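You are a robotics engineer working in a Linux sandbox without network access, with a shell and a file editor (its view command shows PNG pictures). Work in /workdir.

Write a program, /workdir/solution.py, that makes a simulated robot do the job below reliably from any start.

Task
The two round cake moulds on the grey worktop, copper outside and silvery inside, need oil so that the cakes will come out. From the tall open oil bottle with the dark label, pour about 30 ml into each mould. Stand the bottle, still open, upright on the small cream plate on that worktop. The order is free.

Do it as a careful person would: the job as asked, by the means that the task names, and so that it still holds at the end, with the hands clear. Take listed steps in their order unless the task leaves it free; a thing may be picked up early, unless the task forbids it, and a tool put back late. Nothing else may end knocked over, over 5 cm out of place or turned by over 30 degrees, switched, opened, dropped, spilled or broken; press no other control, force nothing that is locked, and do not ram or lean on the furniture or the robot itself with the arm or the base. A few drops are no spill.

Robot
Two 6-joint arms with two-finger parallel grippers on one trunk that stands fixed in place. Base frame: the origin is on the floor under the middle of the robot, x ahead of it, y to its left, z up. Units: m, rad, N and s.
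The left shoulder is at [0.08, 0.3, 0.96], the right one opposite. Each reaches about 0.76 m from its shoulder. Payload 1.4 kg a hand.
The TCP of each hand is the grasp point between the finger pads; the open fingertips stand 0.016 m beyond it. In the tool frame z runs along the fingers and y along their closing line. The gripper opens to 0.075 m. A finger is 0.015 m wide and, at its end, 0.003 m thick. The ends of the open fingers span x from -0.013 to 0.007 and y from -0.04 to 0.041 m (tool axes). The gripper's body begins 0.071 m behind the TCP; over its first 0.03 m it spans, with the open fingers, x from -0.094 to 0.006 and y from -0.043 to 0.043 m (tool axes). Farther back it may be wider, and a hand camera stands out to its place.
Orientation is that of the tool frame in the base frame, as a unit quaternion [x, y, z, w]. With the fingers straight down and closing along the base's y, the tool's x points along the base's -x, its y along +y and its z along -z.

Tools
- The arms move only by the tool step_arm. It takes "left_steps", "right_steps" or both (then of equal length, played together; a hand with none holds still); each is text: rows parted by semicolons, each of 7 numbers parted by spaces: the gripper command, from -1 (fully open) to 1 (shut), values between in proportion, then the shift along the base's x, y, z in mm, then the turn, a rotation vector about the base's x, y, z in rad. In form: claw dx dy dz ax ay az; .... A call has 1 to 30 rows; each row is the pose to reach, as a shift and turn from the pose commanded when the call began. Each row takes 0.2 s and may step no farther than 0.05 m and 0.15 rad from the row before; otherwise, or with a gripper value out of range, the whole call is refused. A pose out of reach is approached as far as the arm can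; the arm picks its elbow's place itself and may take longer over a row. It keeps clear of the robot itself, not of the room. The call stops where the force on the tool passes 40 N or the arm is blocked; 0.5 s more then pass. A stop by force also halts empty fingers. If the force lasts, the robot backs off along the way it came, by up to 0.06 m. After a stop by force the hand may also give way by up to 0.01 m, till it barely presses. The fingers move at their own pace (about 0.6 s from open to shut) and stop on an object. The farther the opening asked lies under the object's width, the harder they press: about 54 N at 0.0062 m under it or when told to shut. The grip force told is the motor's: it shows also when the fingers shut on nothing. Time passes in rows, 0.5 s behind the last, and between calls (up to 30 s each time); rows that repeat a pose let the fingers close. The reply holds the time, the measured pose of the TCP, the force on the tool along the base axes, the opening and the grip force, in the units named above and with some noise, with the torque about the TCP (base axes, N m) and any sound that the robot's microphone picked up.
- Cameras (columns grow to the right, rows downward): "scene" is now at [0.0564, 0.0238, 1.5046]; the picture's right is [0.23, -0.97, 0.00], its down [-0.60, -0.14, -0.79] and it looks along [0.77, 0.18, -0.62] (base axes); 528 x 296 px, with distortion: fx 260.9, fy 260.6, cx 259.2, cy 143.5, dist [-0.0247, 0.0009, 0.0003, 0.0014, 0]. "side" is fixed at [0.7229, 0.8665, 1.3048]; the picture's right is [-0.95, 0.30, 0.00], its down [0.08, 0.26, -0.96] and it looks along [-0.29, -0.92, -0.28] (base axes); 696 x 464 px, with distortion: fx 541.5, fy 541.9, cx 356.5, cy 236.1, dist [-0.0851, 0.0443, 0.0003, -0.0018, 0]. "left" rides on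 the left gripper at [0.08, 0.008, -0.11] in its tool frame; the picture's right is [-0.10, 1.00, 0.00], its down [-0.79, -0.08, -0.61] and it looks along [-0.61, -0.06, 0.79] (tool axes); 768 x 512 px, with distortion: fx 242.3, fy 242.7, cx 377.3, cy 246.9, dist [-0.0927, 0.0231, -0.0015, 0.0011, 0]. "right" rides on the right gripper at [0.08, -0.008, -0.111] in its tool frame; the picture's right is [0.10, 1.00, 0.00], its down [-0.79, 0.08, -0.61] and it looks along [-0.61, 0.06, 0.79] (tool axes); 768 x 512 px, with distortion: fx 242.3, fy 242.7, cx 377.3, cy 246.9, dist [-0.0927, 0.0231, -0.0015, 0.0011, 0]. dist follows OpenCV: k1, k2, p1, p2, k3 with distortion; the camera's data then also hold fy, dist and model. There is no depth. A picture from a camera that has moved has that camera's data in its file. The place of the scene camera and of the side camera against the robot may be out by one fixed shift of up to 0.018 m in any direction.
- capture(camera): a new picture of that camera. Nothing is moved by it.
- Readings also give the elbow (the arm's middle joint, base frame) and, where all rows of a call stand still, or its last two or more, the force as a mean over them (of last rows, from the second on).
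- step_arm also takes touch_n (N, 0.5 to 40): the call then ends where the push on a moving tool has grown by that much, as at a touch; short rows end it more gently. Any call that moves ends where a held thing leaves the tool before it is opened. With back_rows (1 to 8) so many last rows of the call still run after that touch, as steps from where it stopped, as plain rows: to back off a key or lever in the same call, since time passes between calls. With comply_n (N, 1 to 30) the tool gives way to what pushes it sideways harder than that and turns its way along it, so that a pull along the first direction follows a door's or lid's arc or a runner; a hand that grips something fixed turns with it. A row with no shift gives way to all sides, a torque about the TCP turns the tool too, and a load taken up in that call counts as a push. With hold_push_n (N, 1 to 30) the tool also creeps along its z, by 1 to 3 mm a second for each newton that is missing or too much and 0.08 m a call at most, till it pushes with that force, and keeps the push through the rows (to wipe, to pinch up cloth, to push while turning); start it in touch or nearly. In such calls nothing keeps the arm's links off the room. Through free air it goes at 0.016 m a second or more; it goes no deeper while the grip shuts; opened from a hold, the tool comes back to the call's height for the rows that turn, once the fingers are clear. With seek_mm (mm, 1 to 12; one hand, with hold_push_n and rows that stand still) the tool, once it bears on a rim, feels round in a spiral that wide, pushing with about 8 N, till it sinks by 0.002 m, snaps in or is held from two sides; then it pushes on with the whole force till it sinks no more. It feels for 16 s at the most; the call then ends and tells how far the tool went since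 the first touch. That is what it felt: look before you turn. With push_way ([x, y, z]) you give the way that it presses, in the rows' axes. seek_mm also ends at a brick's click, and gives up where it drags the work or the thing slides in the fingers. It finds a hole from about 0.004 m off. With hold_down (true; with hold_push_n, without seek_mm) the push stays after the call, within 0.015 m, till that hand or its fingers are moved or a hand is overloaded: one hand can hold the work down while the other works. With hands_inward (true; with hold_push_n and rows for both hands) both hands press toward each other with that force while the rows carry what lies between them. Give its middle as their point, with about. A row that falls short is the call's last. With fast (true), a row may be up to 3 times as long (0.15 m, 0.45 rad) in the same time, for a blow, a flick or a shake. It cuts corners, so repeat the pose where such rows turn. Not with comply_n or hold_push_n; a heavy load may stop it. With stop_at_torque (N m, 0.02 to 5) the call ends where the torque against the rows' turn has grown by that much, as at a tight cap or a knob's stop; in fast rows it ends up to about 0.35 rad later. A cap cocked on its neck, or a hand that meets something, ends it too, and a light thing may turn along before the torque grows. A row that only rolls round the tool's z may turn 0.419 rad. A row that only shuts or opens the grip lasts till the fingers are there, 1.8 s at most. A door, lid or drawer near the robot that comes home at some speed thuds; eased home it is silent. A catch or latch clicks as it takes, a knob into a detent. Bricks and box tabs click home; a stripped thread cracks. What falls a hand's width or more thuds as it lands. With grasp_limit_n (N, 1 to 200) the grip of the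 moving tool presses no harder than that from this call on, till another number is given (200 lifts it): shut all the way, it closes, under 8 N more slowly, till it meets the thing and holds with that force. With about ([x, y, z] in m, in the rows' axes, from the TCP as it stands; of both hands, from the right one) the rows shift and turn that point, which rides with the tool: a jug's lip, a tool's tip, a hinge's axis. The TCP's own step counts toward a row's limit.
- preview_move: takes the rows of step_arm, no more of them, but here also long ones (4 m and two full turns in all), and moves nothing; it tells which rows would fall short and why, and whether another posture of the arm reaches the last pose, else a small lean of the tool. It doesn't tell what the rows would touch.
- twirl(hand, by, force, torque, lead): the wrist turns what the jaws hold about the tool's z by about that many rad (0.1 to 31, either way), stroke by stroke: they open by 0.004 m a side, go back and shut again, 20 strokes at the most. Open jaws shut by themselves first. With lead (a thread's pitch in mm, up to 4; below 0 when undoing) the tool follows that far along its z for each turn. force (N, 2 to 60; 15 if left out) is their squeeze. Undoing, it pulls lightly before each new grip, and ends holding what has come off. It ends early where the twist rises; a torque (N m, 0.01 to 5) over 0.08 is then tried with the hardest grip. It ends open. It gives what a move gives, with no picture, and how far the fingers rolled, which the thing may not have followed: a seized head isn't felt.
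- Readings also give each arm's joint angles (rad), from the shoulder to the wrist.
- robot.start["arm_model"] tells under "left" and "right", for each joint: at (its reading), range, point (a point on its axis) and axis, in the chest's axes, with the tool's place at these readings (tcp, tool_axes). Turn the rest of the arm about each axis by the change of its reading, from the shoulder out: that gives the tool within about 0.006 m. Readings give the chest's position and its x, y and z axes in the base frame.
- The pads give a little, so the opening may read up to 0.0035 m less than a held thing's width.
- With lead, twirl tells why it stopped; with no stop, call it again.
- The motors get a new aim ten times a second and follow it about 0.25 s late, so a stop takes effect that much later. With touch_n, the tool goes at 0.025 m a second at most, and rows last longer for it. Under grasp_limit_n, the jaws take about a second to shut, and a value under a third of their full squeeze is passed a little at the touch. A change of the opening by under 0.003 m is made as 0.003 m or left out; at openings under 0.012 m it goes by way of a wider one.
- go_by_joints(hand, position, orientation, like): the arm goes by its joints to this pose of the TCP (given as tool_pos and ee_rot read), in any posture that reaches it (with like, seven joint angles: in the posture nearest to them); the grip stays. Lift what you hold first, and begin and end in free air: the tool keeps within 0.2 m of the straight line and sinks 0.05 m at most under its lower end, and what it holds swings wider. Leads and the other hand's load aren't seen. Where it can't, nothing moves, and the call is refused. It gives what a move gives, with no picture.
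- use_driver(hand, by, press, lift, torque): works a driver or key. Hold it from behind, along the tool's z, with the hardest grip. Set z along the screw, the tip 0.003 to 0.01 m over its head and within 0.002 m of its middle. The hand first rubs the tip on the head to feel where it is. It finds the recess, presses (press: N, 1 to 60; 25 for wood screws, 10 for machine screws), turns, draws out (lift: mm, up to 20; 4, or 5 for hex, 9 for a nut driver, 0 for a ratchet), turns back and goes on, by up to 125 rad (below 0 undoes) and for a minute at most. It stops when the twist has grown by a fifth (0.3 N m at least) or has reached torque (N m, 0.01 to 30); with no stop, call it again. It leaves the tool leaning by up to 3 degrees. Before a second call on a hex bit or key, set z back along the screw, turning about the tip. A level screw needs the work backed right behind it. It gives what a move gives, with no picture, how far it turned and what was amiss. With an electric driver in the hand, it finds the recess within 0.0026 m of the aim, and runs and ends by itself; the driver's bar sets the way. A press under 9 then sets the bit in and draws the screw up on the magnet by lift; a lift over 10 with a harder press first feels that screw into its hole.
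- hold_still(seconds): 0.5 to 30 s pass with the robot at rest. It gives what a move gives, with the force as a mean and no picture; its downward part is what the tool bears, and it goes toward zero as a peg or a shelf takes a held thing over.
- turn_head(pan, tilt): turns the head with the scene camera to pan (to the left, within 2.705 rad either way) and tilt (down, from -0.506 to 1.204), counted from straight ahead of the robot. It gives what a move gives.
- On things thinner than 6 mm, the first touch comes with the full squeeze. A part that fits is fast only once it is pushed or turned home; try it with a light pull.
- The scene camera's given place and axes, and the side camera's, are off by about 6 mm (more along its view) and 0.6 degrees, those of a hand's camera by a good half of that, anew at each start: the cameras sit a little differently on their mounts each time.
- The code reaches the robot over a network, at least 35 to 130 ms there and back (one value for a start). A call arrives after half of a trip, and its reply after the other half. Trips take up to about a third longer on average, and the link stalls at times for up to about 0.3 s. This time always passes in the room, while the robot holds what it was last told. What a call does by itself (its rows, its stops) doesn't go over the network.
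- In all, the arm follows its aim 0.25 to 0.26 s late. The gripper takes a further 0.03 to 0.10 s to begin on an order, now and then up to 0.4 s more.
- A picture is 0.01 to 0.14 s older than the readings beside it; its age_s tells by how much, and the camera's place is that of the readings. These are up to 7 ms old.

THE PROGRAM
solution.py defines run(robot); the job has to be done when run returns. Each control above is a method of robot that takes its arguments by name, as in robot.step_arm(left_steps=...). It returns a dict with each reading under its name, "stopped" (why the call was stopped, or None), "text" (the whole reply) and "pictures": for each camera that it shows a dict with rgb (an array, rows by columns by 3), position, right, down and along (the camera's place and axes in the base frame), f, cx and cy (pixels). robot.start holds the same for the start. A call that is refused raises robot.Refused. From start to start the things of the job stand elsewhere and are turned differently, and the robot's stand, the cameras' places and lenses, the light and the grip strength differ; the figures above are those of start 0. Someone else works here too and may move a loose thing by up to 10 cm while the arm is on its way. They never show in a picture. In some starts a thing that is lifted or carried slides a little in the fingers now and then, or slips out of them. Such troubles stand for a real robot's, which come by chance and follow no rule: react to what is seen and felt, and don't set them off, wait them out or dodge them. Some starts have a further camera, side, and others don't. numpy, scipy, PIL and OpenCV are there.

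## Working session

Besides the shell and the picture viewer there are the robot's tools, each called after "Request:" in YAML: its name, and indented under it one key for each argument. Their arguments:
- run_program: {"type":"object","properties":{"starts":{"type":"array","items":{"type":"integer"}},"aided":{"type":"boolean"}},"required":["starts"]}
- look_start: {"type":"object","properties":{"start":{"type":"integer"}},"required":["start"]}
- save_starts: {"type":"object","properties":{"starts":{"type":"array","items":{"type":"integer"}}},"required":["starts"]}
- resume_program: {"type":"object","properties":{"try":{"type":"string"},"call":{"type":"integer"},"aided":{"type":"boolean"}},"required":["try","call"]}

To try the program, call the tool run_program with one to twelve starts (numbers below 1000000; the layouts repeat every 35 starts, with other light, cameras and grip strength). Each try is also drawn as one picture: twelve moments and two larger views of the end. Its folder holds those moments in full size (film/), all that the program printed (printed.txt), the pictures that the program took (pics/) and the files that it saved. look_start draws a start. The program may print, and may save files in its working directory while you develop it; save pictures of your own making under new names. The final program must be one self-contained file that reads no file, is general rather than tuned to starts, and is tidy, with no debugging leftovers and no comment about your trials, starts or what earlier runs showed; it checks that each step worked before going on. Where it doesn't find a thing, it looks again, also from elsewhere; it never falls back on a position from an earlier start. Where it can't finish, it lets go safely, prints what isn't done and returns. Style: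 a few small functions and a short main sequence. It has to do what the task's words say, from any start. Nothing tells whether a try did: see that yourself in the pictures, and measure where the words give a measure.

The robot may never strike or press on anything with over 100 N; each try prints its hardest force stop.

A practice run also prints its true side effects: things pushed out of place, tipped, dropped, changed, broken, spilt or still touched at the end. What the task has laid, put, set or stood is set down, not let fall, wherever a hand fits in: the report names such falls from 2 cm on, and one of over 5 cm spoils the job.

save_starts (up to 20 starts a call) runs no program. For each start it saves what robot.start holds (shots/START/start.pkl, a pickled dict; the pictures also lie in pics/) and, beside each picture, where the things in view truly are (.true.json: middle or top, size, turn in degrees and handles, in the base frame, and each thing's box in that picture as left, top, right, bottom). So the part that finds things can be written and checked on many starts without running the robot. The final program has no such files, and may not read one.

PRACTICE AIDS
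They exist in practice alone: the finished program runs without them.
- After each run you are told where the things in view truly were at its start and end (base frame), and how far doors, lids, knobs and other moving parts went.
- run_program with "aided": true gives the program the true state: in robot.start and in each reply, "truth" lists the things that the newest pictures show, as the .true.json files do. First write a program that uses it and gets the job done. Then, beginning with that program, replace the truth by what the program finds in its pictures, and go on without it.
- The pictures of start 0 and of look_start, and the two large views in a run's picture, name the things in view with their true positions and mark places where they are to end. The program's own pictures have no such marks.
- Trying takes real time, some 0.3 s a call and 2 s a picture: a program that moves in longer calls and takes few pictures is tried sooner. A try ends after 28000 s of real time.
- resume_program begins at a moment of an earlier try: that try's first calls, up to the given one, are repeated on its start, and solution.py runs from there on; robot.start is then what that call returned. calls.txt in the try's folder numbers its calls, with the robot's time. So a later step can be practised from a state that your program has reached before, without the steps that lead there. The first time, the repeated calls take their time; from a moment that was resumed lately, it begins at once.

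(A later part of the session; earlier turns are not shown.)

```bash
cd /workdir && cat dev/mk.sh && wc -l dev/p/*.py && cat dev/p/a_head.py dev/p/d_job.py
```

```text
#!/bin/sh
cd /workdir/dev/p
cat a_head.py b_vision.py c_arm.py d_job.py > ../final.py
if [ "$1" = final ]; then cp ../final.py /workdir/solution.py; else cat ../final.py z_dev.py $1 > /workdir/solution.py; fi
cd /tmp && python -c "import ast;ast.parse(open('/workdir/solution.py').read())"
   62 dev/p/a_head.py
  287 dev/p/b_vision.py
  198 dev/p/c_arm.py
  347 dev/p/d_job.py
   12 dev/p/e1.py
    7 dev/p/e2.py
   30 dev/p/e3.py
   27 dev/p/e4.py
    4 dev/p/e5.py
   63 dev/p/z_dev.py
 1037 total
"""Pours 30 ml of oil into each of two cake moulds, then stands the bottle on the plate.

The right hand takes the bottle from the side and pours by rolling its wrist, a dash at a time.
After each dash the hand's camera reads the oil level against the edge of the bottle's label.
Lengths are in m, angles in rad and volumes in ml. A pose is a pair (position, rotation).
"""
from itertools import product

import cv2
import numpy as np
from scipy.ndimage import maximum_filter1d
from scipy.spatial.transform import Rotation as Rot

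UP = np.array([0.0, 0.0, 1.0])
DOSE = 30.0
WORKTOP = 0.89
MOULD_HEIGHT = 0.082
PLATE_FLOOR = 0.005

# The bottle: outline as (height, radius), the label's edges and half of the angle that it covers.
PROFILE = np.array([[0, 0.028], [0.005, 0.031], [0.21, 0.031], [0.225, 0.0295], [0.24, 0.025],
                    [0.255, 0.018], [0.27, 0.0125], [0.338, 0.012]])
HEIGHT, NECK, SHOULDER, RADIUS, BORE, WEIGHT = 0.338, 0.28, 0.22, 0.031, 0.029, 5.6
LABEL_LOW, LABEL_HIGH, LABEL_WRAP = 0.053, 0.187, np.radians(100)

# The grip: high and steep enough to keep the hand's camera off the worktop.
GRIP_HEIGHT, GRIP_DEPTH, GRIP_PITCH = 0.122, 0.003, np.radians(7)
MAX_SLIDE = 0.018
CARRY_HEIGHT, POUR_HEIGHT, POUR_LEAN = WORKTOP + 0.24, WORKTOP + 0.175, -0.1
DASH_ROWS = 6
ATTEMPTS = 10
ML_PER_M = np.pi * BORE ** 2 * 1e6


class Trouble(Exception):
    """A step didn't work out."""


def unit(a):
    return a / np.linalg.norm(a, axis=-1, keepdims=True)


def apart(a, b):
    """The distance between two places as seen from above."""
    return np.linalg.norm((a - b)[:2])


def heading(yaw):
    return np.array([np.cos(yaw), np.sin(yaw), 0.0])


def level(yaw, pitch):
    """Tool rotation with the fingers along yaw, pitched down, and the camera below them."""
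    return Rot.from_euler("ZY", [yaw, pitch + np.pi / 2])


def grid(centre, half, step):
    """Points around centre, as far as half (one value for each axis) to either side."""
    spans = [np.arange(-round(h / step), round(h / step) + 1) * step for h in half]
    return centre + np.stack(np.meshgrid(*spans), -1).reshape(-1, 3)


# ---------------------------------------------------------------- the job

def tilt_to_pour(left, wanted):
    """About the tilt at which a dash pours so much, with so much left in the bottle."""
    return np.radians(100.1 - 0.06 * left + 1.07 * np.sqrt(max(wanted, 0)))


class Mould:
    def __init__(self, place):
        self.place, self.oil, self.visits = place, 0.0, 0

    def done(self):
        return self.oil > DOSE - 2.5


class Job:
    def __init__(self, robot):
        self.robot, self.arm, self.head = robot, Arm(robot, "right"), Head(robot)
        self.moulds, self.plate, self.on_plate = [], None, False
        self.bottle = None            # where the bottle stands or last stood; None if it is lost
        self.sighted = None           # where the head has seen it
        self.facing = 0.0             # which way its label faces
        self.foot = self.axis = None  # the held bottle, in the tool frame
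        self.left = 135.0             # the oil in it, as last seen
        self.unmeasured = None        # the last dash, until it is booked: mould, tilt and the oil before
        self.late = 0.0               # how much more tilt than expected the oil needs

    # Finding things

    def park(self):
        self.arm.move((np.array([0.33, -0.4, 1.1]), level(0.4, 0.35)))

    def clear_view(self):
        """Takes both hands out of the head's way."""
        left = Arm(self.robot, "left")
        down = left.pose()[1]
        left.move((np.array([0.31, 0.33, 0.95]), down), (np.array([0.26, 0.46, 0.97]), down))
        self.arm.move((np.array([0.31, -0.36, 0.98]), self.arm.pose()[1]))
        self.park()
        self.arm.look()

    def survey(self):
        """Finds the things with the head, and sets its camera right by a look from the hand."""
        self.park()
        (bottle,), (plate,) = self.head.find("bottle"), self.head.find("plate")
        moulds = self.head.find("mould", count=2)
        self.arm.move((np.array([0.39, bottle[1] - 0.07, 1.11]), level(0.2, 0.8)))
        view, shifts = self.arm.look(), []
        for place, score in zip([plate, *moulds], (plate_score, mould_score, mould_score)):
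            (seen, fit), = search(view, score, place, (0.035, 0.035))
            if fit > 0.5:
                shifts.append(seen - place)
        shift = np.mean(shifts, 0) if shifts else 0
        self.head.shift = self.head.shift + shift
        self.bottle = self.sighted = bottle + shift
        self.plate, self.moulds = plate + shift, [Mould(place + shift) for place in moulds]

    def see_bottle(self):
        """Refines the standing bottle's place by a look from the hand."""
        view, guess = self.arm.look(), self.bottle
        _, foot, _ = fit_standing(view, guess, np.arange(-0.11, 0.07, 0.003), np.linspace(-0.018, 0.018, 5))
        score, foot, self.facing = fit_standing(view, foot, np.arange(-0.004, 0.004, 0.0007), [0])
        moved = apart(foot, guess) > 0.03
        self.bottle = foot if score > (0.45 if moved else 0.16) else None
        if moved or self.bottle is None:
            raise Trouble("the bottle isn't where it was")

    # Holding the bottle

    def approach_yaw(self, spot):
        """A handy direction to come from, within reach, that keeps the hand's camera clear of the moulds."""
        def cost(yaw):
            track = spot - np.outer(np.linspace(0.08, 0.32, 9), heading(yaw))
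            gap = min(np.linalg.norm(track - mould.place, axis=1).min() for mould in self.moulds)
            near = self.arm.reaches((spot + 0.025 * heading(yaw) + GRIP_HEIGHT * UP, level(yaw, GRIP_PITCH)))
            return abs(yaw - 0.6 * np.arctan2(away[1], away[0])) + 30 * max(0, 0.135 - gap) + 0.4 * (not near)

        away = spot - self.arm.shoulder
        return min(np.arange(-0.6, 1.0, 0.05), key=cost)

    def before(self, yaw, gap):
        """The pose that has the open hand so far in front of the standing bottle."""
        height = GRIP_HEIGHT + max(0.11 * gap - 0.004, 0)
        return self.bottle - gap * heading(yaw) + height * UP, level(yaw, GRIP_PITCH)

    def grasp(self, yaw):
        """Closes in on the bottle, looking again at each step, and shuts the fingers on it."""
        for gap in (0.21, 0.13, 0.06):
            self.arm.settle(self.before(yaw, gap), 0.008)
            self.see_bottle()
        self.arm.settle(self.before(yaw, 0.05), 0.0025)
        gaps = np.arange(-GRIP_DEPTH, 0.006, 0.002)
        gap = next((gap for gap in gaps if self.arm.reaches(self.before(yaw, gap - 0.002))), 0.006)
        self.arm.settle(self.before(yaw, gap), 0.004, pace=0.012)
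        self.arm.set_grip(1)
        if not 0.055 < self.arm.reading("opening") < 0.066:
            self.bottle = None
            raise Trouble("the fingers didn't close on the bottle")

    def lift(self, yaw):
        """Lifts the bottle straight up, seeing to its hold on the way. One that slips is stood down again."""
        p, R = self.arm.pose()
        try:
            for z in (p[2] + 0.055, CARRY_HEIGHT):
                above = self.arm.within_reach(np.r_[p[:2], z], R)
                self.arm.move(self.arm.pose(), above, loads=[1, 1], pace=0.012, free=False)
                if self.arm.pose()[0][2] > z + 0.025:
                    raise Trouble("the hand has come up without the bottle's weight")
                self.check_hold(self.arm.look())
        except Trouble:
            if self.holding():
                self.lower(self.bottle, yaw)
            raise
        self.arm.move((above[0] - 0.09 * heading(yaw), R))

    def pick_up(self):
        """Takes the bottle. Where it sits in the hand tells where it stood, which sets the head right."""
        if self.bottle is None:
            self.park()
            self.bottle = self.sighted = self.head.find("bottle")[0]
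        yaw = self.approach_yaw(self.bottle)
        self.grasp(yaw)
        p, R = self.arm.pose()
        self.foot, self.axis = R.inv().apply(self.bottle - p) * [1, 0, 1], unit(R.inv().apply(UP) * [1, 0, 1])
        self.on_plate = False
        self.lift(yaw)
        stood = p + R.apply(self.foot + 0.07 * self.axis)
        if apart(stood, self.sighted) < 0.025:
            self.head.shift = self.head.shift + (stood - self.sighted) * [1, 1, 0]
            self.sighted = stood

    def holding(self):
        """Whether the fingers have the bottle, if only by its neck."""
        return self.foot is not None and self.arm.reading("opening") > 0.015

    def check_hold(self, view):
        """Sees by its outline and the label's edge how the bottle sits in the fingers now."""
        if self.arm.reading("opening") < 0.055:
            self.foot = -NECK * self.axis
            raise Trouble("the bottle has slipped")
        view.into(*view.tool)
        grip = -self.foot @ self.axis
        middle, self.axis = Cylinder(view, self.foot, self.axis).refitted(grip - 0.09, grip - 0.008)
        grips = np.arange(max(GRIP_HEIGHT - 0.007, grip - 0.012), GRIP_HEIGHT + 0.03, 0.00005)
        edge = Cylinder(view, middle, self.axis).label_edge(self.facing, LABEL_LOW - grips)
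        grip = grips[edge.argmax()] if edge.max() > 0.22 else SHOULDER
        self.foot = middle - grip * self.axis
        if grip > GRIP_HEIGHT + MAX_SLIDE or not -0.025 < middle[2] < 0.009:
            raise Trouble("the bottle has slid in the fingers")
        return Cylinder(view, self.foot, self.axis)

    def tilt(self):
        return np.arccos(self.arm.pose()[1].apply(self.axis * [1, 0, 1])[2])

    def tilted(self, yaw, tilt, lean=0.0):
        """The tool's rotation that tilts the held bottle to the left of yaw, and leans it away."""
        return Rot.from_euler("ZYX", [yaw, lean, -tilt]) * level(0, np.arctan2(-self.axis[2], -self.axis[0]))

    def standing(self, spot, yaw):
        """The pose that has the held bottle upright with its foot at spot."""
        return spot - self.tilted(yaw, 0).apply(self.foot), self.tilted(yaw, 0)

    # Pouring

    def over(self, mould, tilt):
        """The hand's place and yaw for pouring: over the mould's middle, or as near it as the arm gets."""
        inward = unit((self.arm.shoulder - mould.place) * [1, 1, 0])
        for short, yaw in product(np.arange(0, 0.058, 0.003), (-0.15, -0.05, 0.05)):
            R = self.tilted(yaw, tilt, POUR_LEAN)
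            p = np.r_[(mould.place + short * inward - R.apply(self.foot + HEIGHT * self.axis))[:2], POUR_HEIGHT]
            if self.arm.reaches((p, R)):
                return p, yaw
        raise Trouble("a mould is out of reach")

    def read_level(self, mould, tilt):
        """One reading of the oil in the bottle, with the camera about as high as the level last seen."""
        below = -self.foot @ self.axis - 0.063 - self.left / ML_PER_M
        p, yaw = self.over(mould, np.pi / 2)
        R = self.tilted(yaw, tilt, np.clip(-below * np.cos(tilt) / 0.11 - 0.04, -0.3, 0))
        p = np.r_[p[:2] + 0.015 * unit((self.arm.shoulder - p)[:2]), CARRY_HEIGHT]
        self.arm.move(self.arm.within_reach(p, R), rest=4)
        view, levels = self.arm.look(keep=False), np.arange(0.01, 0.1, 0.0001)
        edge = self.check_hold(view).oil_edge(view.tool[1].inv().apply(UP), levels)
        return levels[edge.argmax()] * ML_PER_M if edge.max() > 0.06 else None

    def oil_left(self, mould):
        """The oil in the bottle, by two readings at different tilts that agree."""
        readings = []
        for tilt in np.radians([48, 40, 55, 33, 44]):
            volume = self.read_level(mould, tilt)
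            if volume is None or self.unmeasured and not -5 < self.unmeasured[2] - volume < 45:
                continue
            for other in readings:
                if abs(other - volume) < 3:
                    return (other + volume) / 2
            readings.append(volume)
            self.left = min(self.left, volume)
        raise Trouble("the oil's level can't be read")

    def measure(self, mould):
        """Reads the bottle, books what the last dash has poured and learns from that."""
        self.left = self.oil_left(mould)
        if self.unmeasured:
            (served, tilt, before), self.unmeasured = self.unmeasured, None
            served.oil += before - self.left
            self.late += 0.4 * (tilt - self.late - tilt_to_pour(before, before - self.left))

    def aim_at(self, mould, tilt):
        """Holds the bottle's mouth over the mould, and follows if the head finds the mould elsewhere."""
        for _ in range(4):
            p, yaw = self.over(mould, tilt)
            self.arm.move((p, self.tilted(yaw, tilt, POUR_LEAN)))
            self.check_hold(self.arm.look())
            p, yaw = self.over(mould, tilt)
            self.arm.settle((p, self.tilted(yaw, tilt, POUR_LEAN)), 0.006)
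            former, (mould.place,) = mould.place, self.head.find("mould", mould.place)
            if apart(mould.place, former) < 0.012:
                return
        raise Trouble("a mould's place stays unsure")

    def dash(self, mould, tilt):
        """Tips the bottle over the mould for a moment."""
        self.aim_at(mould, tilt - np.radians(7))
        self.arm.roll([self.tilt() - tilt + np.radians(5)] * 3)
        self.unmeasured, self.left = (mould, tilt, self.left), self.left - 10
        self.arm.roll([self.tilt() - tilt] * DASH_ROWS + [np.radians(5)])

    def oil(self, mould):
        """Pours dash by dash until the mould has its dose."""
        mould.visits += 1
        for _ in range(10):
            self.measure(mould)
            if mould.done():
                return
            wanted = min(0.65 * (DOSE - mould.oil), 12)
            self.dash(mould, tilt_to_pour(self.left, wanted) + self.late)
        raise Trouble("the oil doesn't flow")

    # Putting the bottle down

    def carry_to(self, spot, yaw):
        """Brings the bottle upright above spot, with its foot higher than the moulds."""
        if self.tilt() > np.radians(85):
            self.arm.roll([np.radians(15)])
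        p, R = self.arm.pose()
        goal = self.arm.within_reach(*self.standing(spot + (MOULD_HEIGHT + 0.035) * UP, yaw))
        self.arm.move(self.arm.within_reach(np.r_[p[:2], goal[0][2]], R), goal)

    def set_down(self, spot, yaw):
        """Brings the bottle close over spot and stands it there."""
        self.arm.move(*(self.arm.within_reach(*self.standing(spot + z * UP, yaw)) for z in (0.1, 0.04)))
        self.arm.look()
        self.arm.settle(self.arm.within_reach(*self.standing(spot + 0.025 * UP, yaw)), 0.005)
        self.lower(spot, yaw)

    def lower(self, spot, yaw):
        """Lowers the bottle until the hand no longer follows, eases it onto its foot and lets go."""
        p, R = self.standing(spot, yaw)
        for z in np.arange(self.arm.pose()[0][2] - 0.015, spot[2] + GRIP_HEIGHT - 0.05, -0.012):
            self.arm.move(self.arm.within_reach(np.r_[p[:2], z], R), pace=0.012, free=False)
            if self.arm.pose()[0][2] > z + 0.007:
                break
        rest = self.arm.within_reach(self.arm.pose()[0], R)
        self.arm.move(rest, rest, loads=[0.5, 0], free=False)
        self.arm.look()
        self.bottle = spot
        self.let_go()

    def let_go(self):
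        """Opens the hand and draws it straight back."""
        self.arm.set_grip(-1)
        self.foot = self.axis = None
        p, R = self.arm.pose()
        back = -unit(R.apply([0, 0, 1]) * [1, 1, 0]) * np.clip(p[0] - 0.34, 0, 0.15)
        self.arm.move((p + 0.4 * back, R), (p + back + 0.015 * UP, R), loads=[0, 0], pace=0.015, free=False)

    def stand_on_plate(self):
        """Finds the plate anew, stands the bottle on it and sees that it stands in the middle."""
        yaw = self.approach_yaw(self.plate)
        self.carry_to(self.plate - 0.14 * heading(yaw + 0.9), yaw)
        (self.plate,) = self.head.find("plate", self.plate)
        yaw = self.approach_yaw(self.plate)
        self.set_down(self.plate + PLATE_FLOOR * UP, yaw)
        self.arm.settle(self.before(yaw, 0.16), 0.008)
        self.see_bottle()
        self.park()
        (self.plate,) = self.head.find("plate", self.plate)
        if apart(self.bottle, self.plate) > 0.03:
            raise Trouble("the bottle stands off the plate's middle")
        self.on_plate = True

    # The whole

    def recover(self):
        """Frees the hand for a fresh grip, and looks for the moulds, which it may have hidden."""
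        if self.holding():
            self.stand_on_plate()
            for mould in self.moulds:
                (mould.place,) = self.head.find("mould", mould.place)
        elif self.plate is not None:
            self.let_go()

    def put_back(self):
        if self.holding():
            yaw = self.approach_yaw(self.bottle)
            self.carry_to(self.bottle, yaw)
            self.set_down(self.bottle, yaw)

    def work(self):
        if self.arm.mount is None:
            self.clear_view()
        if not self.moulds:
            self.survey()
        if self.undone():
            self.pick_up()
            for mould in sorted(self.moulds, key=lambda mould: mould.visits):
                if not mould.done():
                    self.oil(mould)
            self.stand_on_plate()

    def undone(self):
        parts = [f"a mould has only {mould.oil:.0f} ml" for mould in self.moulds if not mould.done()]
        if not self.moulds:
            parts.append("no oil is poured")
        if not self.on_plate:
            parts.append("the bottle isn't on the plate")
        return parts


def succeeds(robot, *steps):
    try:
        for step in steps:
            step()
    except (Trouble, robot.Refused) as trouble:
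        print(f"Trouble: {trouble}.")
        return False
    return True


def run(robot):
    job = Job(robot)
    if not any(succeeds(robot, job.recover, job.work) for _ in range(ATTEMPTS)):
        any(succeeds(robot, free_hand, job.park) for free_hand in (job.recover, job.put_back, job.put_back))
    if job.undone():
        print("Not done: " + "; ".join(job.undone()) + ".")
    else:
        print("Done. The moulds got " + " and ".join(f"{mould.oil:.1f}" for mould in job.moulds) + " ml.")
```

```bash
cd /workdir && cat runs/036_start3015/printed.txt; echo ----; cut -c1-220 runs/036_start3015/trace.txt | tail -150
```

```text
Trouble: the bottle has slid in the fingers.
Trouble: the hand has come up without the bottle's weight.
Trouble: the hand has come up without the bottle's weight.
Trouble: the hand has come up without the bottle's weight.
Trouble: the hand has come up without the bottle's weight.
Done. The moulds got 30.4 and 29.9 ml.
----
 317.0 == recover
 317.0 == let_go
 321.4 c147 move r 0 0.340 -0.288 1.130 err [ 0.1  0.1 -3.6] [ 0.1  0.4 -0. ] dq [ 0.  -0.   0.5 -0.1  0.   0.1] lag  5  0.9 op 74.6
 321.4 == pick_up
 323.6 c148 move r 0 0.368 -0.285 1.034 err [-0.  -0.2 -4.1] [0.  0.6 0.1] dq [-0.2  0.4  0.3 -0.1 -0.3  0. ] lag  5  0.7 op 74.6
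 323.6 c149 look pic 50 bias [ 2.6 -1.3 -1.9] 
 323.6    standing e [nan nan] z 0.8995 phi 0 sc 0.63
 332.4 c150 move r 0 0.458 -0.285 1.032 err [ 0.2 -0.1  0.2] [-0.1  0.  -0.1] dq [ 0.1  0.  -0.1  0.1  0.1 -0.1] lag  7  0.9 op 74.6
 332.4 c151 look pic 51 bias [ 2.7 -1.6 -2.1] 
 332.4    standing e [nan nan] z 0.8973 phi 0 sc 0.69
 340.8 c152 move r 0 0.524 -0.280 1.022 err [-0.7 -0.6  2.6] [-0.1 -0.4 -0.1] dq [-0.1 -0.4  0.1 -0.   0.  -0.1] lag  9  1.2 op 74.6
 340.8 c153 look pic 52 bias [ 2.7 -1.4 -2. ] 
 340.8    standing e [nan nan] z 0.8944 phi 0 sc 0.50
 347.5 c154 move r 0 0.530 -0.279 1.018 err [ 0.3 -0.3  1.5] [ 0.  -0.2  0.2] dq [-0.2 -0.1 -0.1 -0.  -0.4 -0. ] lag 10  1.3 op 74.6
 349.7 c155 move r 0 0.583 -0.277 1.016 err [ 0.6 -0.3  1. ] [-0.1 -0.1 -0.3] dq [ 0.1  0.  -0.1 -0.   0.4 -0. ] lag 11  1.5 op 74.6
 355.2 c157 move r 1 0.583 -0.276 1.071 err [ 3.5 -0.1 33.7] [ 0.2 -5.6  0.2] dq [-0.1 -1.2 -1.2 -3.3 -0.3  0. ] lag 10  2.4 op 59.4
 355.2 TROUBLE the hand has come up without the bottle's weight
 355.2 == lower
 356.9 c158 move r 1 0.583 -0.277 1.090 err [ 3.9  1.4 17.5] [-0.  -3.3  0.3] dq [ 0.1 -0.2 -0.7 -2.4 -0.2 -0.2] lag 27  4.7 op 59.4
 359.3 c159 move r 0 0.586 -0.275 1.107 err [ 0.4  0.4 -2.6] [0.2 0.4 0.1] dq [-0.   0.2 -0.   0.2 -0.2  0.2] lag  8  1.0 op 59.7
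 359.3 c160 look pic 53 bias [ 2.9 -1.4 -1.9] 
 359.3 == let_go
 365.2 c162 move r 0 0.437 -0.283 1.119 err [ 0.3  1.5 -4.3] [0.1 0.5 0.4] dq [ 0.1  0.3  0.4 -0.2 -0.3  0. ] lag  5  0.9 op 74.6
 365.2 == recover
 365.2 == let_go
 369.8 c164 move r 0 0.340 -0.287 1.129 err [ 1.   1.4 -3.7] [0.  0.5 0.1] dq [ 0.5  0.3  0.3 -0.1  0.4  0.1] lag  5  0.9 op 74.6
 369.8 == pick_up
 372.0 c165 move r 0 0.370 -0.287 1.035 err [-0.2  0.9 -5.6] [0.2 0.9 0.3] dq [-0.1  0.5  0.4  0.  -0.4  0.2] lag  3  0.5 op 74.6
 372.0 c166 look pic 54 bias [ 2.4 -1.4 -2. ] 
 372.0    standing e [nan nan] z 0.8999 phi 0 sc 0.65
 379.4 c167 move r 0 0.456 -0.283 1.032 err [0.4 0.2 1.8] [ 0.  -0.5 -0.2] dq [ 0.2 -0.   0.1 -0.6  0.3  0. ] lag  7  1.3 op 74.6
 379.4 c168 look pic 55 bias [ 2.6 -1.4 -2.1] 
 379.4    standing e [nan nan] z 0.8991 phi 0 sc 0.57
 388.3 c169 move r 0 0.526 -0.279 1.024 err [ 0.4 -0.2  3.1] [ 0.  -0.4  0. ] dq [-0.  -0.2 -0.2  0.  -0.  -0. ] lag 10  1.5 op 74.6
 388.3 c170 look pic 56 bias [ 2.8 -1.4 -2.1] 
 388.3    standing e [nan nan] z 0.8948 phi 310 sc 0.42
 395.9 c171 move r 0 0.530 -0.277 1.018 err [ 0.1 -0.1  0. ] [-0. -0. -0.] dq [ 0.   0.   0.  -0.1  0.1 -0. ] lag  9  1.5 op 74.6
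 398.2 c172 move r 0 0.582 -0.275 1.017 err [-0.2 -0.1 -0.4] [-0.   0.2  0. ] dq [-0.  -0.1 -0.1  0.4 -0.  -0. ] lag  9  1.2 op 74.6
 403.6 c174 move r 1 0.582 -0.275 1.072 err [-2.2  0.4  5. ] [ 0.1 -0.3  0.4] dq [-0.1 -0.8 -0.1  0.5 -0.5  0. ] lag 41  7.9 op 59.4
 403.6 c175 look pic 57 bias [ 3.1 -1.5 -2. ] 
 403.6    label -0.0691 0.54/0.22
 403.6    hold grip 122.1 z -4.5 y 0.5 pitch 8.6 roll 0.1
 406.5 c176 move r 1 0.582 -0.275 1.130 err [-2.6 -1.8  4.4] [ 0.  -0.2 -0.2] dq [-0.2 -0.7 -0.1  0.6  0.1  0. ] lag 42  8.0 op 59.4
 406.5 c177 look pic 58 bias [ 3.1 -1.4 -2.2] 
 406.5    label -0.0683 0.54/0.18
 406.5    hold grip 121.3 z -4.7 y 0.5 pitch 8.5 roll -0.3
 408.9 c178 move r 1 0.492 -0.279 1.130 err [-2.6  0.5 -1.8] [-0.1  0.6  0.2] dq [ 0.1 -0.4  0.2  0.8 -0.1 -0.1] lag 44  8.4 op 59.4
 413.4 c179 move r 1 0.655 0.009 1.130 err [ 0.8  1.9 -2.7] [0.  0.3 0.4] dq [ 0.   0.3 -0.4  0.5 -0.4  0.4] lag 41  6.3 op 59.4
 413.4 c180 look pic 59 bias [ 3.1 -1.4 -2.2] [-0.4 -0.4 -0.2]
 413.4    label -0.0782 0.86/0.07
 413.4    hold grip 131.2 z -5.6 y -0.1 pitch 6.5 roll -0.5
 413.4    oil 111.0 0.21/0.04
 416.6 c181 move r 1 0.654 0.017 1.130 err [-1.2 -0.9  2. ] [ 0.3 -0.2  0.1] dq [-0.  -0.7  0.9 -0.5 -0.1  0.1] lag 40  6.4 op 59.4
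 416.6 c182 look pic 60 bias [ 3.1 -1.4 -2.2] [-0.7 -0.7  0.1]
 416.6    label -0.0784 0.87/0.07
 416.6    hold grip 131.4 z -5.9 y 0.1 pitch 6.8 roll -0.4
 416.6    oil 109.4 0.18/0.04
 416.6 LEFT 110.2
 420.3 c183 move r 1 0.667 0.024 1.065 err [  0.3   1.8 -11.5] [-1.2  0.9 -0. ] dq [ 0.1  0.8  0.5 -0.2  0.1 -0.5] lag 49  6.8 op 59.4
 420.3 c184 look pic 61 bias [ 1.4 -1.9 -3.9] 
 420.3    label -0.0772 0.88/0.04
 420.3    hold grip 130.2 z -6.9 y 0.0 pitch 7.5 roll -0.3
 422.6 c185 move r 1 0.645 0.022 1.065 err [ 0.1 -0.5  3. ] [-0.  -0.  -0.2] dq [-0.   0.3 -1.2  0.8  0.1 -0.1] lag 37  5.5 op 59.4
 422.6    search pic 62 mould_score 0.678 0.240 e[nan nan] 0.66
 426.2 c188 DASH aim 97.69 late 0.49 lag 43  6.9
 430.0 c189 move r 1 0.629 0.017 1.130 err [-1.  -3.5  7.5] [ 1.2 -1.  -0. ] dq [-0.2 -1.2  1.2 -1.2 -0.1  0.3] lag 32  4.8 op 59.4
 430.0 c190 look pic 63 bias [ 1.4 -1.9 -3.9] [-0.1  0.1 -0.2]
 430.0    label -0.0810 0.81/0.09
 430.0    hold grip 134.0 z -10.7 y 0.4 pitch 6.6 roll -0.3
 430.0    oil 96.7 0.12/0.05
 433.3 c191 move r 1 0.654 0.019 1.130 err [0.6 0.7 0.7] [ 0.2 -0.2  0.1] dq [ 0.   0.3 -0.7  0.1 -0.1  0.1] lag 40  6.2 op 59.4
 433.3 c192 look pic 64 bias [ 1.4 -1.9 -3.9] [ 0.3  0.4 -0.1]
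 433.3    label -0.0811 0.90/0.05
 433.3    hold grip 134.1 z -10.6 y 0.1 pitch 6.6 roll -0.3
 433.3    oil 95.9 0.19/0.04
 433.3 LEFT 96.3
 437.0 c193 move r 1 0.667 0.026 1.065 err [  1.1   3.  -15. ] [-1.1  1.1  0.3] dq [ 0.1  1.1  0.4 -0.  -0.2 -0.1] lag 53  6.7 op 59.4
 437.0 c194 look pic 65 bias [ 1.5 -1.8 -4. ] 
 437.0    label -0.0815 0.86/0.04
 437.0    hold grip 134.5 z -11.2 y -0.4 pitch 4.0 roll -0.2
 439.0 c195 move r 1 0.672 0.031 1.065 err [-1.2 -0.3  8.7] [ 0.1 -0.4  0.1] dq [ 0.  -0.7 -0.2  0.4 -0.  -0.3] lag 41  6.2 op 59.4
 440.6 c196 move r 1 0.672 0.031 1.065 err [ 0.4  0.8 -6.4] [-0.8  0.8 -0. ] dq [ 0.   0.4  0.1  0.6  0.1 -0.1] lag 50  7.4 op 59.4
 442.6 c197 move r 1 0.672 0.031 1.065 err [ 1.  -1.2  0.6] [ 0.1 -0.1 -0.1] dq [-0.1  0.2 -0.6  0.2 -0.   0. ] lag 48  7.0 op 59.4
 442.6    search pic 66 mould_score 0.682 0.239 e[nan nan] 0.76
 446.2 c200 DASH aim 98.17 late 0.38 lag 46  7.7
 450.0 c201 move r 1 0.660 0.021 1.130 err [-1.6 -2.   8.1] [ 1.4 -1.1  0. ] dq [-0.  -0.7  0.2 -0.9  0.   0.5] lag 42  6.1 op 59.4
 450.0 c202 look pic 67 bias [ 1.5 -1.8 -4. ] [0.2 0.4 0.1]
 450.0    label -0.0766 0.92/0.07
 450.0    hold grip 129.6 z -11.4 y 0.3 pitch 2.3 roll -0.3
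 450.0    oil 88.5 0.18/0.03
 452.9 c203 move r 1 0.644 0.020 1.130 err [-1.  -0.3  2.7] [ 0.3 -0.2 -0. ] dq [ 0.1 -0.3  0.  -0.   0.1  0.1] lag 38  6.0 op 59.4
 452.9 c204 look pic 68 bias [ 1.5 -1.8 -4. ] [0.2 0.3 0.1]
 452.9    label -0.0764 0.96/0.06
 452.9    hold grip 129.4 z -12.3 y 0.4 pitch 2.9 roll -0.2
 452.9    oil 89.0 0.20/0.07
 452.9 LEFT 88.8
 456.2 c205 move r 1 0.658 0.027 1.065 err [ 0.9  1.9 -6.9] [-0.9  0.6  0.2] dq [ 0.   0.8 -0.4  0.4 -0.2 -0.3] lag 44  6.0 op 59.4
 456.2 c206 look pic 69 bias [ 1.2 -2.  -4.2] 
 456.2    label -0.0756 0.90/0.04
 456.2    hold grip 128.6 z -12.1 y 0.7 pitch 2.6 roll -0.1
 458.3 c207 move r 1 0.657 0.027 1.065 err [-0.7 -0.  -1.1] [-0.2  0.3 -0. ] dq [ 0.  -0.5  0.9 -0.1  0.1  0.1] lag 42  6.1 op 59.4
 458.3    search pic 70 mould_score 0.679 0.240 e[nan nan] 0.68
 461.9 c210 DASH aim 97.90 late 0.59 lag 36  5.9
 465.4 c211 move r 1 0.644 0.022 1.130 err [-1.9 -3.8 12.5] [ 1.4 -1.3 -0. ] dq [-0.1 -1.2  0.3 -0.8 -0.   0.4] lag 31  4.9 op 59.4
 465.4 c212 look pic 71 bias [ 1.2 -2.  -4.2] [ 0.1  0.3 -2.6]
 465.4    label -0.0851 0.87/0.07
 465.4    hold grip 138.1 z -12.4 y 0.3 pitch 1.3 roll -0.2
 465.4    oil 84.5 0.12/0.04
 468.4 c213 move r 1 0.663 0.029 1.130 err [ 1.   0.4 -4.2] [-0.3  0.2  0. ] dq [-0.   0.3  0.2 -0.2 -0.1 -0.1] lag 46  6.8 op 59.4
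 468.4 c214 look pic 72 bias [ 1.2 -2.  -4.2] [ 0.3  0.8 -0. ]
 468.4    label -0.0852 0.89/0.07
 468.4    hold grip 138.2 z -12.5 y 0.0 pitch 1.3 roll -0.2
 468.4    oil 84.3 0.15/0.06
 468.4 LEFT 84.4
 472.1 c215 move r 1 0.676 0.036 1.065 err [-0.1 -0.5  1.6] [-0.3  0.  -0.4] dq [ 0.   0.5 -1.4  0.8  0.4 -0.3] lag 40  6.0 op 59.4
 472.1 c216 look pic 73 bias [ 1.6 -1.9 -3.8] 
 472.1    label -0.0844 0.88/0.04
 472.1    hold grip 137.4 z -12.0 y -1.2 pitch 0.5 roll -0.3
 473.9 c217 move r 1 0.678 0.037 1.065 err [-1.1  1.5  4.7] [ 0.4 -0.5  0.1] dq [ 0.2  0.4 -1.4  0.4  0.1 -0.1] lag 37  5.5 op 59.4
 473.9    search pic 74 mould_score 0.682 0.238 e[nan nan] 0.68
 477.6 c220 DASH aim 97.52 late 0.71 lag 55  8.1
 481.3 c221 move r 1 0.646 0.027 1.130 err [-1.7 -0.4  3.2] [ 0.3 -0.4  0.2] dq [ 0.1 -0.8  1.  -0.6 -0.1  0.1] lag 32  5.1 op 59.4
 481.3 c222 look pic 75 bias [ 1.6 -1.9 -3.8] [0.1 0.1 0. ]
 481.3    label -0.0853 0.88/0.05
 481.3    hold grip 138.3 z -11.9 y 0.8 pitch 0.8 roll -0.3
 481.3    oil 79.8 0.11/0.04
 484.1 c223 move r 1 0.646 0.028 1.130 err [ 1.3  0.4 -8.6] [-0.6  0.6  0.2] dq [-0.1  0.2  1.1 -0.4 -0.3  0.1] lag 42  6.2 op 59.4
 484.1 c224 look pic 76 bias [ 1.6 -1.9 -3.8] [-0.1  0.2  0. ]
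 484.1    label -0.0856 0.89/0.07
 484.1    hold grip 138.6 z -11.9 y 0.7 pitch 0.4 roll -0.1
 484.1    oil 80.8 0.16/0.03
 484.1 LEFT 80.3
 484.1 == stand_on_plate
 488.4 c225 move r 1 0.524 -0.384 1.146 err [-0.3 -2.6  7.9] [-0.1 -0.7 -0.4] dq [-0.3 -0.2 -0.9  0.3  0.1  0.1] lag 36  7.4 op 59.4
 488.4    search pic 77 plate_score 0.600 -0.270 e[nan nan] 0.61
 491.8 c227 move r 1 0.612 -0.270 1.074 err [-0.1  1.2  0.4] [-0.1 -0.4  0.1] dq [ 0.2  0.   0.2 -0.6  0.1 -0.2] lag 43  7.8 op 59.4
 491.8 c228 look pic 78 bias [ 3.2 -1.7 -2.1] 
 493.5 c229 move r 1 0.612 -0.270 1.059 err [-0.1  0.9 -0.6] [0.  0.1 0.1] dq [ 0.1  0.   0.1 -0.   0.1  0. ] lag 44  7.9 op 59.4
 493.5 == lower
 495.2 c230 move r 1 0.612 -0.270 1.043 err [-0.2 -0.1  0.2] [-0.   0.1 -0. ] dq [-0.  -0.1 -0.   0.3  0.  -0. ] lag 43  8.0 op 59.4
 496.8 c231 move r 1 0.612 -0.270 1.031 err [ 1.3  0.3 12.7] [-0.  -2.2  0.1] dq [-0.  -0.5 -0.3 -1.5 -0.1 -0.1] lag 30  5.6 op 59.4
 499.3 c232 move r 0 0.613 -0.270 1.044 err [ 0.7  0.1 -2.7] [-0.   0.2  0.1] dq [-0.   0.4 -0.  -0.1 -0.1 -0. ] lag  7  1.0 op 59.4
 499.3 c233 look pic 79 bias [ 2.9 -1.4 -2.2] 
 499.3 == let_go
 505.1 c235 move r 0 0.464 -0.277 1.057 err [-1.3  0.2 -4. ] [-0.   0.6  0. ] dq [ 0.1 -0.   0.3  0.3  0.1 -0. ] lag  4  0.7 op 74.9
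 506.6 c236 move r 0 0.440 -0.278 1.031 err [-0.4 -0.  -2.8] [ 0.2  0.2 -0.1] dq [ 0.1  0.2  0.4 -0.4  0.2  0.2] lag  5  1.2 op 74.9
 506.6 c237 look pic 80 bias [ 2.7 -1.3 -2. ] 
 506.6    standing e [nan nan] z 0.8956 phi 0 sc 0.81
 516.5 c238 move r 0 0.330 -0.400 1.100 err [-0.8  1.  -0.9] [ 0.1  0.5 -0.1] dq [ 0.2 -0.1 -0.   0.4  0.4  0.1] lag  2  0.8 op 74.9
 516.5    search pic 81 plate_score 0.596 -0.271 e[nan nan] 0.28
```

```bash
cd /workdir && for s in 3015 3024 3033; do echo "=== $s"; grep -n -B3 -A4 TROUBLE runs/036_start$s/trace.txt | cut -c1-170; done
```

```text
=== 3015
129- 139.0 c77 move r 1 0.622 -0.158 1.130 err [-1.5 -2.4  4.7] [ 0.7 -0.7 -0.1] dq [-0.1 -0.6  0.2 -0.3  0.1  0.4] lag 34  5.9 op 59.1
130- 139.0 c78 look pic 30 bias [ 1.7 -1.7 -3.3] [-0.   0.3 -0. ]
131- 139.0    label -0.0882 0.41/0.09
132: 139.0 TROUBLE the bottle has slid in the fingers
133- 139.0 == recover
134- 139.0 == stand_on_plate
135- 143.0 c79 move r 1 0.536 -0.388 1.148 err [ 2.  -2.4  2.4] [-0.6 -0.4 -0.2] dq [-0.1  0.4 -0.6 -0.2  0.1 -0.4] lag 41  7.7 op 58.7
136- 143.0    search pic 31 plate_score 0.601 -0.271 e[nan nan] 0.61
--
165- 200.9 c103 move r 0 0.555 -0.276 1.017 err [-0.8  0.1  0.1] [-0.   0.1  0.1] dq [-0.  -0.2  0.1  0.2 -0.1 -0. ] lag  8  1.2 op 74.9
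166- 203.1 c104 move r 0 0.608 -0.276 1.016 err [ 0.1 -0.9  0.6] [ 0.   0.1 -0.1] dq [-0.1 -0.1 -0.2  0.4  0.1  0. ] lag  9  1.1 op 74.9
167- 208.5 c106 move r 1 0.609 -0.276 1.070 err [ 2.9  1.3 30.5] [ 0.4 -4.9  0.3] dq [ 0.  -1.2 -1.1 -2.6 -0.3  0.1] lag 17  3.5 op 59.7
168: 208.5 TROUBLE the hand has come up without the bottle's weight
169- 208.5 == lower
170- 210.3 c107 move r 1 0.609 -0.276 1.086 err [ 3.1  0.2 16.3] [-0.1 -3.  -0.3] dq [ 0.2 -0.3 -0.6 -2.1  0.5 -0.2] lag 31  5.4 op 59.7
171- 212.7 c108 move r 0 0.612 -0.276 1.102 err [ 0.7 -0.7 -2.4] [ 0.1  0.5 -0.2] dq [-0.1  0.3 -0.3  0.5  0.1  0.2] lag  7  0.7 op 59.7
172- 212.7 c109 look pic 41 bias [ 2.8 -1.3 -2. ] 
--
188- 250.2 c120 move r 0 0.529 -0.279 1.018 err [ 0.1 -0.4 -0.5] [0.1 0.  0.2] dq [-0.2  0.1  0.  -0.1 -0.4  0. ] lag  7  1.2 op 74.6
189- 252.4 c121 move r 0 0.582 -0.277 1.016 err [0.3 0.2 2.6] [-0.2 -0.1  0.1] dq [ 0.  -0.2 -0.3  0.4 -0.1 -0.2] lag 10  1.3 op 74.6
190- 257.9 c123 move r 1 0.582 -0.277 1.073 err [ 3.4  0.1 38.1] [ 0.2 -6.1  0. ] dq [ 0.  -1.4 -1.5 -3.1  0.  -0.1] lag  7  2.0 op 59.7
191: 257.9 TROUBLE the hand has come up without the bottle's weight
192- 257.9 == lower
193- 259.7 c124 move r 1 0.582 -0.277 1.097 err [ 3.6 -0.8 17.9] [ 0.3 -3.2 -0.1] dq [-0.1 -0.2 -0.8 -2.1  0.   0.1] lag 28  4.9 op 59.7
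194- 262.1 c125 move r 0 0.586 -0.278 1.114 err [ 0.2  0.  -2.8] [ 0.1  0.5 -0.1] dq [ 0.   0.2 -0.   0.3  0.2  0.1] lag  7  0.9 op 59.7
195- 262.1 c126 look pic 45 bias [ 2.8 -1.5 -2.1] 
--
211- 299.2 c137 move r 0 0.528 -0.277 1.017 err [ 0.5 -0.7  2.1] [-0.  -0.2  0.3] dq [-0.3 -0.1 -0.2  0.1 -0.6 -0.1] lag  9  1.2 op 74.6
212- 301.4 c138 move r 0 0.581 -0.274 1.015 err [ 0.3 -0.7  2.6] [-0.1 -0.2 -0.2] dq [-0.  -0.2 -0.2  0.2  0.2 -0.1] lag 11  1.4 op 74.6
213- 306.9 c140 move r 1 0.581 -0.275 1.071 err [ 3.4 -0.5 33.2] [ 0.3 -5.8 -0. ] dq [-0.1 -1.2 -0.9 -3.7 -0.1  0. ] lag 11  2.3 op 59.4
214: 306.9 TROUBLE the hand has come up without the bottle's weight
215- 306.9 == lower
216- 308.7 c141 move r 1 0.580 -0.274 1.090 err [ 4.1 -0.7 18. ] [ 0.1 -3.5  0.3] dq [-0.2 -0.2 -0.7 -2.7 -0.5 -0.1] lag 27  4.6 op 59.4
217- 311.1 c142 move r 0 0.585 -0.275 1.108 err [ 0.8 -1.5 -3.2] [-0.1  0.2 -0.1] dq [-0.2  0.3  0.2 -0.3 -0.  -0.1] lag  7  1.1 op 59.7
218- 311.1 c143 look pic 49 bias [ 2.9 -1.3 -2. ] 
--
234- 347.5 c154 move r 0 0.530 -0.279 1.018 err [ 0.3 -0.3  1.5] [ 0.  -0.2  0.2] dq [-0.2 -0.1 -0.1 -0.  -0.4 -0. ] lag 10  1.3 op 74.6
235- 349.7 c155 move r 0 0.583 -0.277 1.016 err [ 0.6 -0.3  1. ] [-0.1 -0.1 -0.3] dq [ 0.1  0.  -0.1 -0.   0.4 -0. ] lag 11  1.5 op 74.6
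236- 355.2 c157 move r 1 0.583 -0.276 1.071 err [ 3.5 -0.1 33.7] [ 0.2 -5.6  0.2] dq [-0.1 -1.2 -1.2 -3.3 -0.3  0. ] lag 10  2.4 op 59.4
237: 355.2 TROUBLE the hand has come up without the bottle's weight
238- 355.2 == lower
239- 356.9 c158 move r 1 0.583 -0.277 1.090 err [ 3.9  1.4 17.5] [-0.  -3.3  0.3] dq [ 0.1 -0.2 -0.7 -2.4 -0.2 -0.2] lag 27  4.7 op 59.4
240- 359.3 c159 move r 0 0.586 -0.275 1.107 err [ 0.4  0.4 -2.6] [0.2 0.4 0.1] dq [-0.   0.2 -0.   0.2 -0.2  0.2] lag  8  1.0 op 59.7
241- 359.3 c160 look pic 53 bias [ 2.9 -1.4 -1.9] 
=== 3024
27-  49.4 c18 move r 0 0.539 -0.020 1.015 err [ 0.9 -1.4  0.7] [-0.   0.1 -0.2] dq [-0.2 -0.1 -0.2  0.3  0.   0. ] lag  9  1.2 op 75.0
28-  51.6 c19 move r 0 0.589 -0.004 1.014 err [-0.2 -0.4  1.6] [ 0.1 -0.   0.1] dq [-0.1 -0.2  0.   0.2 -0.1  0. ] lag 11  1.3 op 75.0
29-  57.1 c21 move r 1 0.589 -0.004 1.068 err [ 2.2  0.1 32.4] [ 2.8 -4.4 -0. ] dq [-0.1 -1.4 -0.7 -3.2 -0.1 -0.1] lag 10  2.4 op 58.8
30:  57.1 TROUBLE the hand has come up without the bottle's weight
31-  57.1 == lower
32-  58.9 c22 move r 1 0.589 -0.004 1.086 err [ 3.7  1.4 15.7] [ 1.8 -2.7 -0.5] dq [ 0.  -0.  -0.6 -2.7  0.5  0.1] lag 26  4.3 op 58.8
33-  61.3 c23 move r 0 0.592 -0.003 1.101 err [ 1.8  1.2 -2.1] [ 0.  -0.   0.2] dq [-0.1  0.5 -0.2 -0.4 -0.3 -0. ] lag  9  1.3 op 58.8
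34-  61.3 c24 look pic 8 bias [0.1 0.4 2.1] 
--
126- 166.2 c77 move r 1 0.553 -0.047 1.065 err [ 0.1 -0.6  2.1] [ 0.6 -0.4 -0.2] dq [-0.  -0.1 -0.3 -0.2  0.2  0.2] lag 22  3.1 op 59.6
127- 166.2 c78 look pic 28 bias [-1.5  0.   0.4] 
128- 166.2    label -0.0855 0.06/0.04
129: 166.2 TROUBLE the bottle has slid in the fingers
130- 166.2 == recover
131- 166.2 == stand_on_plate
132- 172.7 c80 move r 1 0.490 -0.281 1.227 err [ 1.4 -1.8 -5.8] [-0.5  0.8 -0. ] dq [-0.2  0.3  0.3  0.2 -0.1 -0.6] lag 46  8.7 op 59.6
133- 172.7    search pic 29 plate_score 0.552 -0.164 e[nan nan] 0.96
--
253- 331.2 c158 move r 1 0.536 -0.056 1.130 err [-0.3 -2.7  8.6] [ 0.7 -0.7 -0.3] dq [-0.2 -0.6 -0.5  0.1  0.1 -0.1] lag 21  4.0 op 59.6
254- 331.2 c159 look pic 56 bias [-0.5 -0.2  0.8] [ 0.3 -0.1 -0.3]
255- 331.2    label -0.0742 0.05/0.04
256: 331.2 TROUBLE the bottle has slid in the fingers
257- 331.2 == recover
258- 331.2 == stand_on_plate
259- 335.6 c160 move r 1 0.490 -0.279 1.227 err [ 0.9 -0.6 -0.2] [-0.1  0.3 -0.3] dq [ 0.1  0.3 -0.5  0.5  0.4 -0.1] lag 40  7.9 op 59.6
260- 335.6    search pic 57 plate_score 0.552 -0.162 e[nan nan] 0.96
--
298- 411.3 c194 move r 1 0.557 -0.164 1.071 err [ 1.2  0.2 18.9] [ 0.9 -2.8  0.1] dq [-0.1 -0.9 -0.6 -1.4 -0.1  0. ] lag 24  4.7 op 59.6
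299- 411.3 c195 look pic 67 bias [0.3 0.3 2.3] 
300- 411.3    label -0.0620 0.01/0.01
301: 411.3 TROUBLE the bottle has slid in the fingers
302- 411.3 == lower
303- 413.4 c196 move r 1 0.565 -0.162 1.074 err [ 1.  -1.  14.4] [ 0.9 -2.4 -0.7] dq [ 0.1 -0.6 -0.3 -1.7  0.7  0.1] lag 29  5.3 op 59.6
304- 415.8 c197 move r 0 0.566 -0.163 1.089 err [-0.3  1.  -0.2] [-0.1 -0.2  0. ] dq [ 0.2  0.   0.2 -0.4  0.1 -0.1] lag  8  1.5 op 59.6
305- 415.8 c198 look pic 68 bias [0.2 0.5 2.4] 
=== 3033
29-  62.0 c32 move r 1 0.665 -0.203 1.070 err [ 2.2 -0.7  9.6] [ 0.4 -2.  -0.1] dq [-0.1 -0.1 -0.1 -1.9 -0.1  0. ] lag 34  5.7 op 59.6
30-  62.0 c33 look pic 8 bias [ 4.5  2.4 -0.7] 
31-  62.0    label -0.0900 0.21/0.05
32:  62.0 TROUBLE the bottle has slid in the fingers
33-  62.0 == lower
34-  64.9 c36 move r 1 0.670 -0.203 1.064 err [-0.4 -1.5 14.6] [ 0.3 -2.5 -0.1] dq [-0.1 -0.8  0.3 -1.9 -0.1 -0.1] lag 30  5.5 op 59.6
35-  67.3 c37 move r 0 0.669 -0.205 1.079 err [1.  0.4 1.7] [-0.  -0.6  0.2] dq [-0.   0.2 -0.1 -0.6 -0.2 -0.1] lag 13  1.8 op 59.6
36-  67.3 c38 look pic 9 bias [ 4.3  2.7 -0.5] 
--
174- 218.6 c138 move r 1 0.605 -0.084 1.065 err [ 0.2 -1.1 -3.4] [-0.3  0.4  0.1] dq [-0.1  0.   0.5  0.  -0.3  0. ] lag 31  5.2 op 59.6
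175- 218.6 c139 look pic 40 bias [ 4.4  2.3 -0.7] 
176- 218.6    label -0.0872 0.65/0.04
177: 218.6 TROUBLE the bottle has slid in the fingers
178- 218.6 == recover
179- 218.6 == stand_on_plate
180- 224.5 c141 move r 1 0.490 -0.473 1.147 err [-0.6 -3.6 -1.2] [ 0.4  0.2 -0.5] dq [-0.4  0.3 -0.2  0.2 -0.   0.2] lag 40  8.1 op 59.6
181- 224.5    search pic 41 plate_score 0.564 -0.375 e[nan nan] 0.89
--
204- 272.5 c175 move r 0 0.439 -0.362 1.032 err [ 0.6 -0.9  4.8] [-0.  -0.7 -0.2] dq [-0.1 -0.3 -0.3 -0.2  0.1  0.1] lag  8  1.3 op 75.0
205- 272.5 c176 look pic 49 bias [ 4.1  2.8 -0.4] 
206- 272.5    standing e [nan nan] z 0.8982 phi 300 sc 0.16
207: 272.5 TROUBLE the bottle isn't where it was
208- 272.5 == recover
209- 272.5 == let_go
210- 283.7 c178 move r 0 0.341 -0.352 1.050 err [-0.4  0.7  0.3] [-0.  -0.1  0.1] dq [ 0.1 -0.2  0.1  0.  -0.1  0. ] lag  6  1.2 op 75.0
211- 283.7 == pick_up
--
217- 298.7 c183 move r 0 0.438 -0.362 1.032 err [1.2 0.2 3. ] [-0.1 -0.4  0.2] dq [ 0.   0.  -0.3 -0.2 -0.2 -0.1] lag  6  0.9 op 75.0
218- 298.7 c184 look pic 52 bias [ 4.1  2.8 -0.5] 
219- 298.7    standing e [nan nan] z 0.8996 phi 300 sc 0.16
220: 298.7 TROUBLE the bottle isn't where it was
221- 298.7 == recover
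222- 298.7 == let_go
223- 310.0 c186 move r 0 0.340 -0.352 1.050 err [-0.3  0.2 -0.6] [ 0.   0.1 -0.1] dq [ 0.2 -0.1  0.1  0.1  0.3  0.1] lag  4  0.7 op 75.0
224- 310.0 == pick_up
--
282- 395.8 c244 move r 1 0.577 -0.082 1.130 err [ 0.4 -0.1  0.7] [ 0.2 -0.2 -0.2] dq [-0.   0.2 -0.3 -0.3  0.2 -0.1] lag 26  4.4 op 59.6
283- 395.8 c245 look pic 67 bias [ 4.1  2.5 -0.9] [0.2 0.3 0.3]
284- 395.8    label -0.0877 0.60/0.03
285: 395.8 TROUBLE the bottle has slid in the fingers
286- 395.8 == recover
287- 395.8 == stand_on_plate
288- 400.3 c246 move r 1 0.472 -0.479 1.148 err [ 2.1  0.8 -1.7] [-0.1  0.5  0.1] dq [ 0.4  0.4 -0.4  0.4  0.3 -0.3] lag 36  7.3 op 59.6
289- 400.3    search pic 68 plate_score 0.555 -0.366 e[nan nan] 0.88
```

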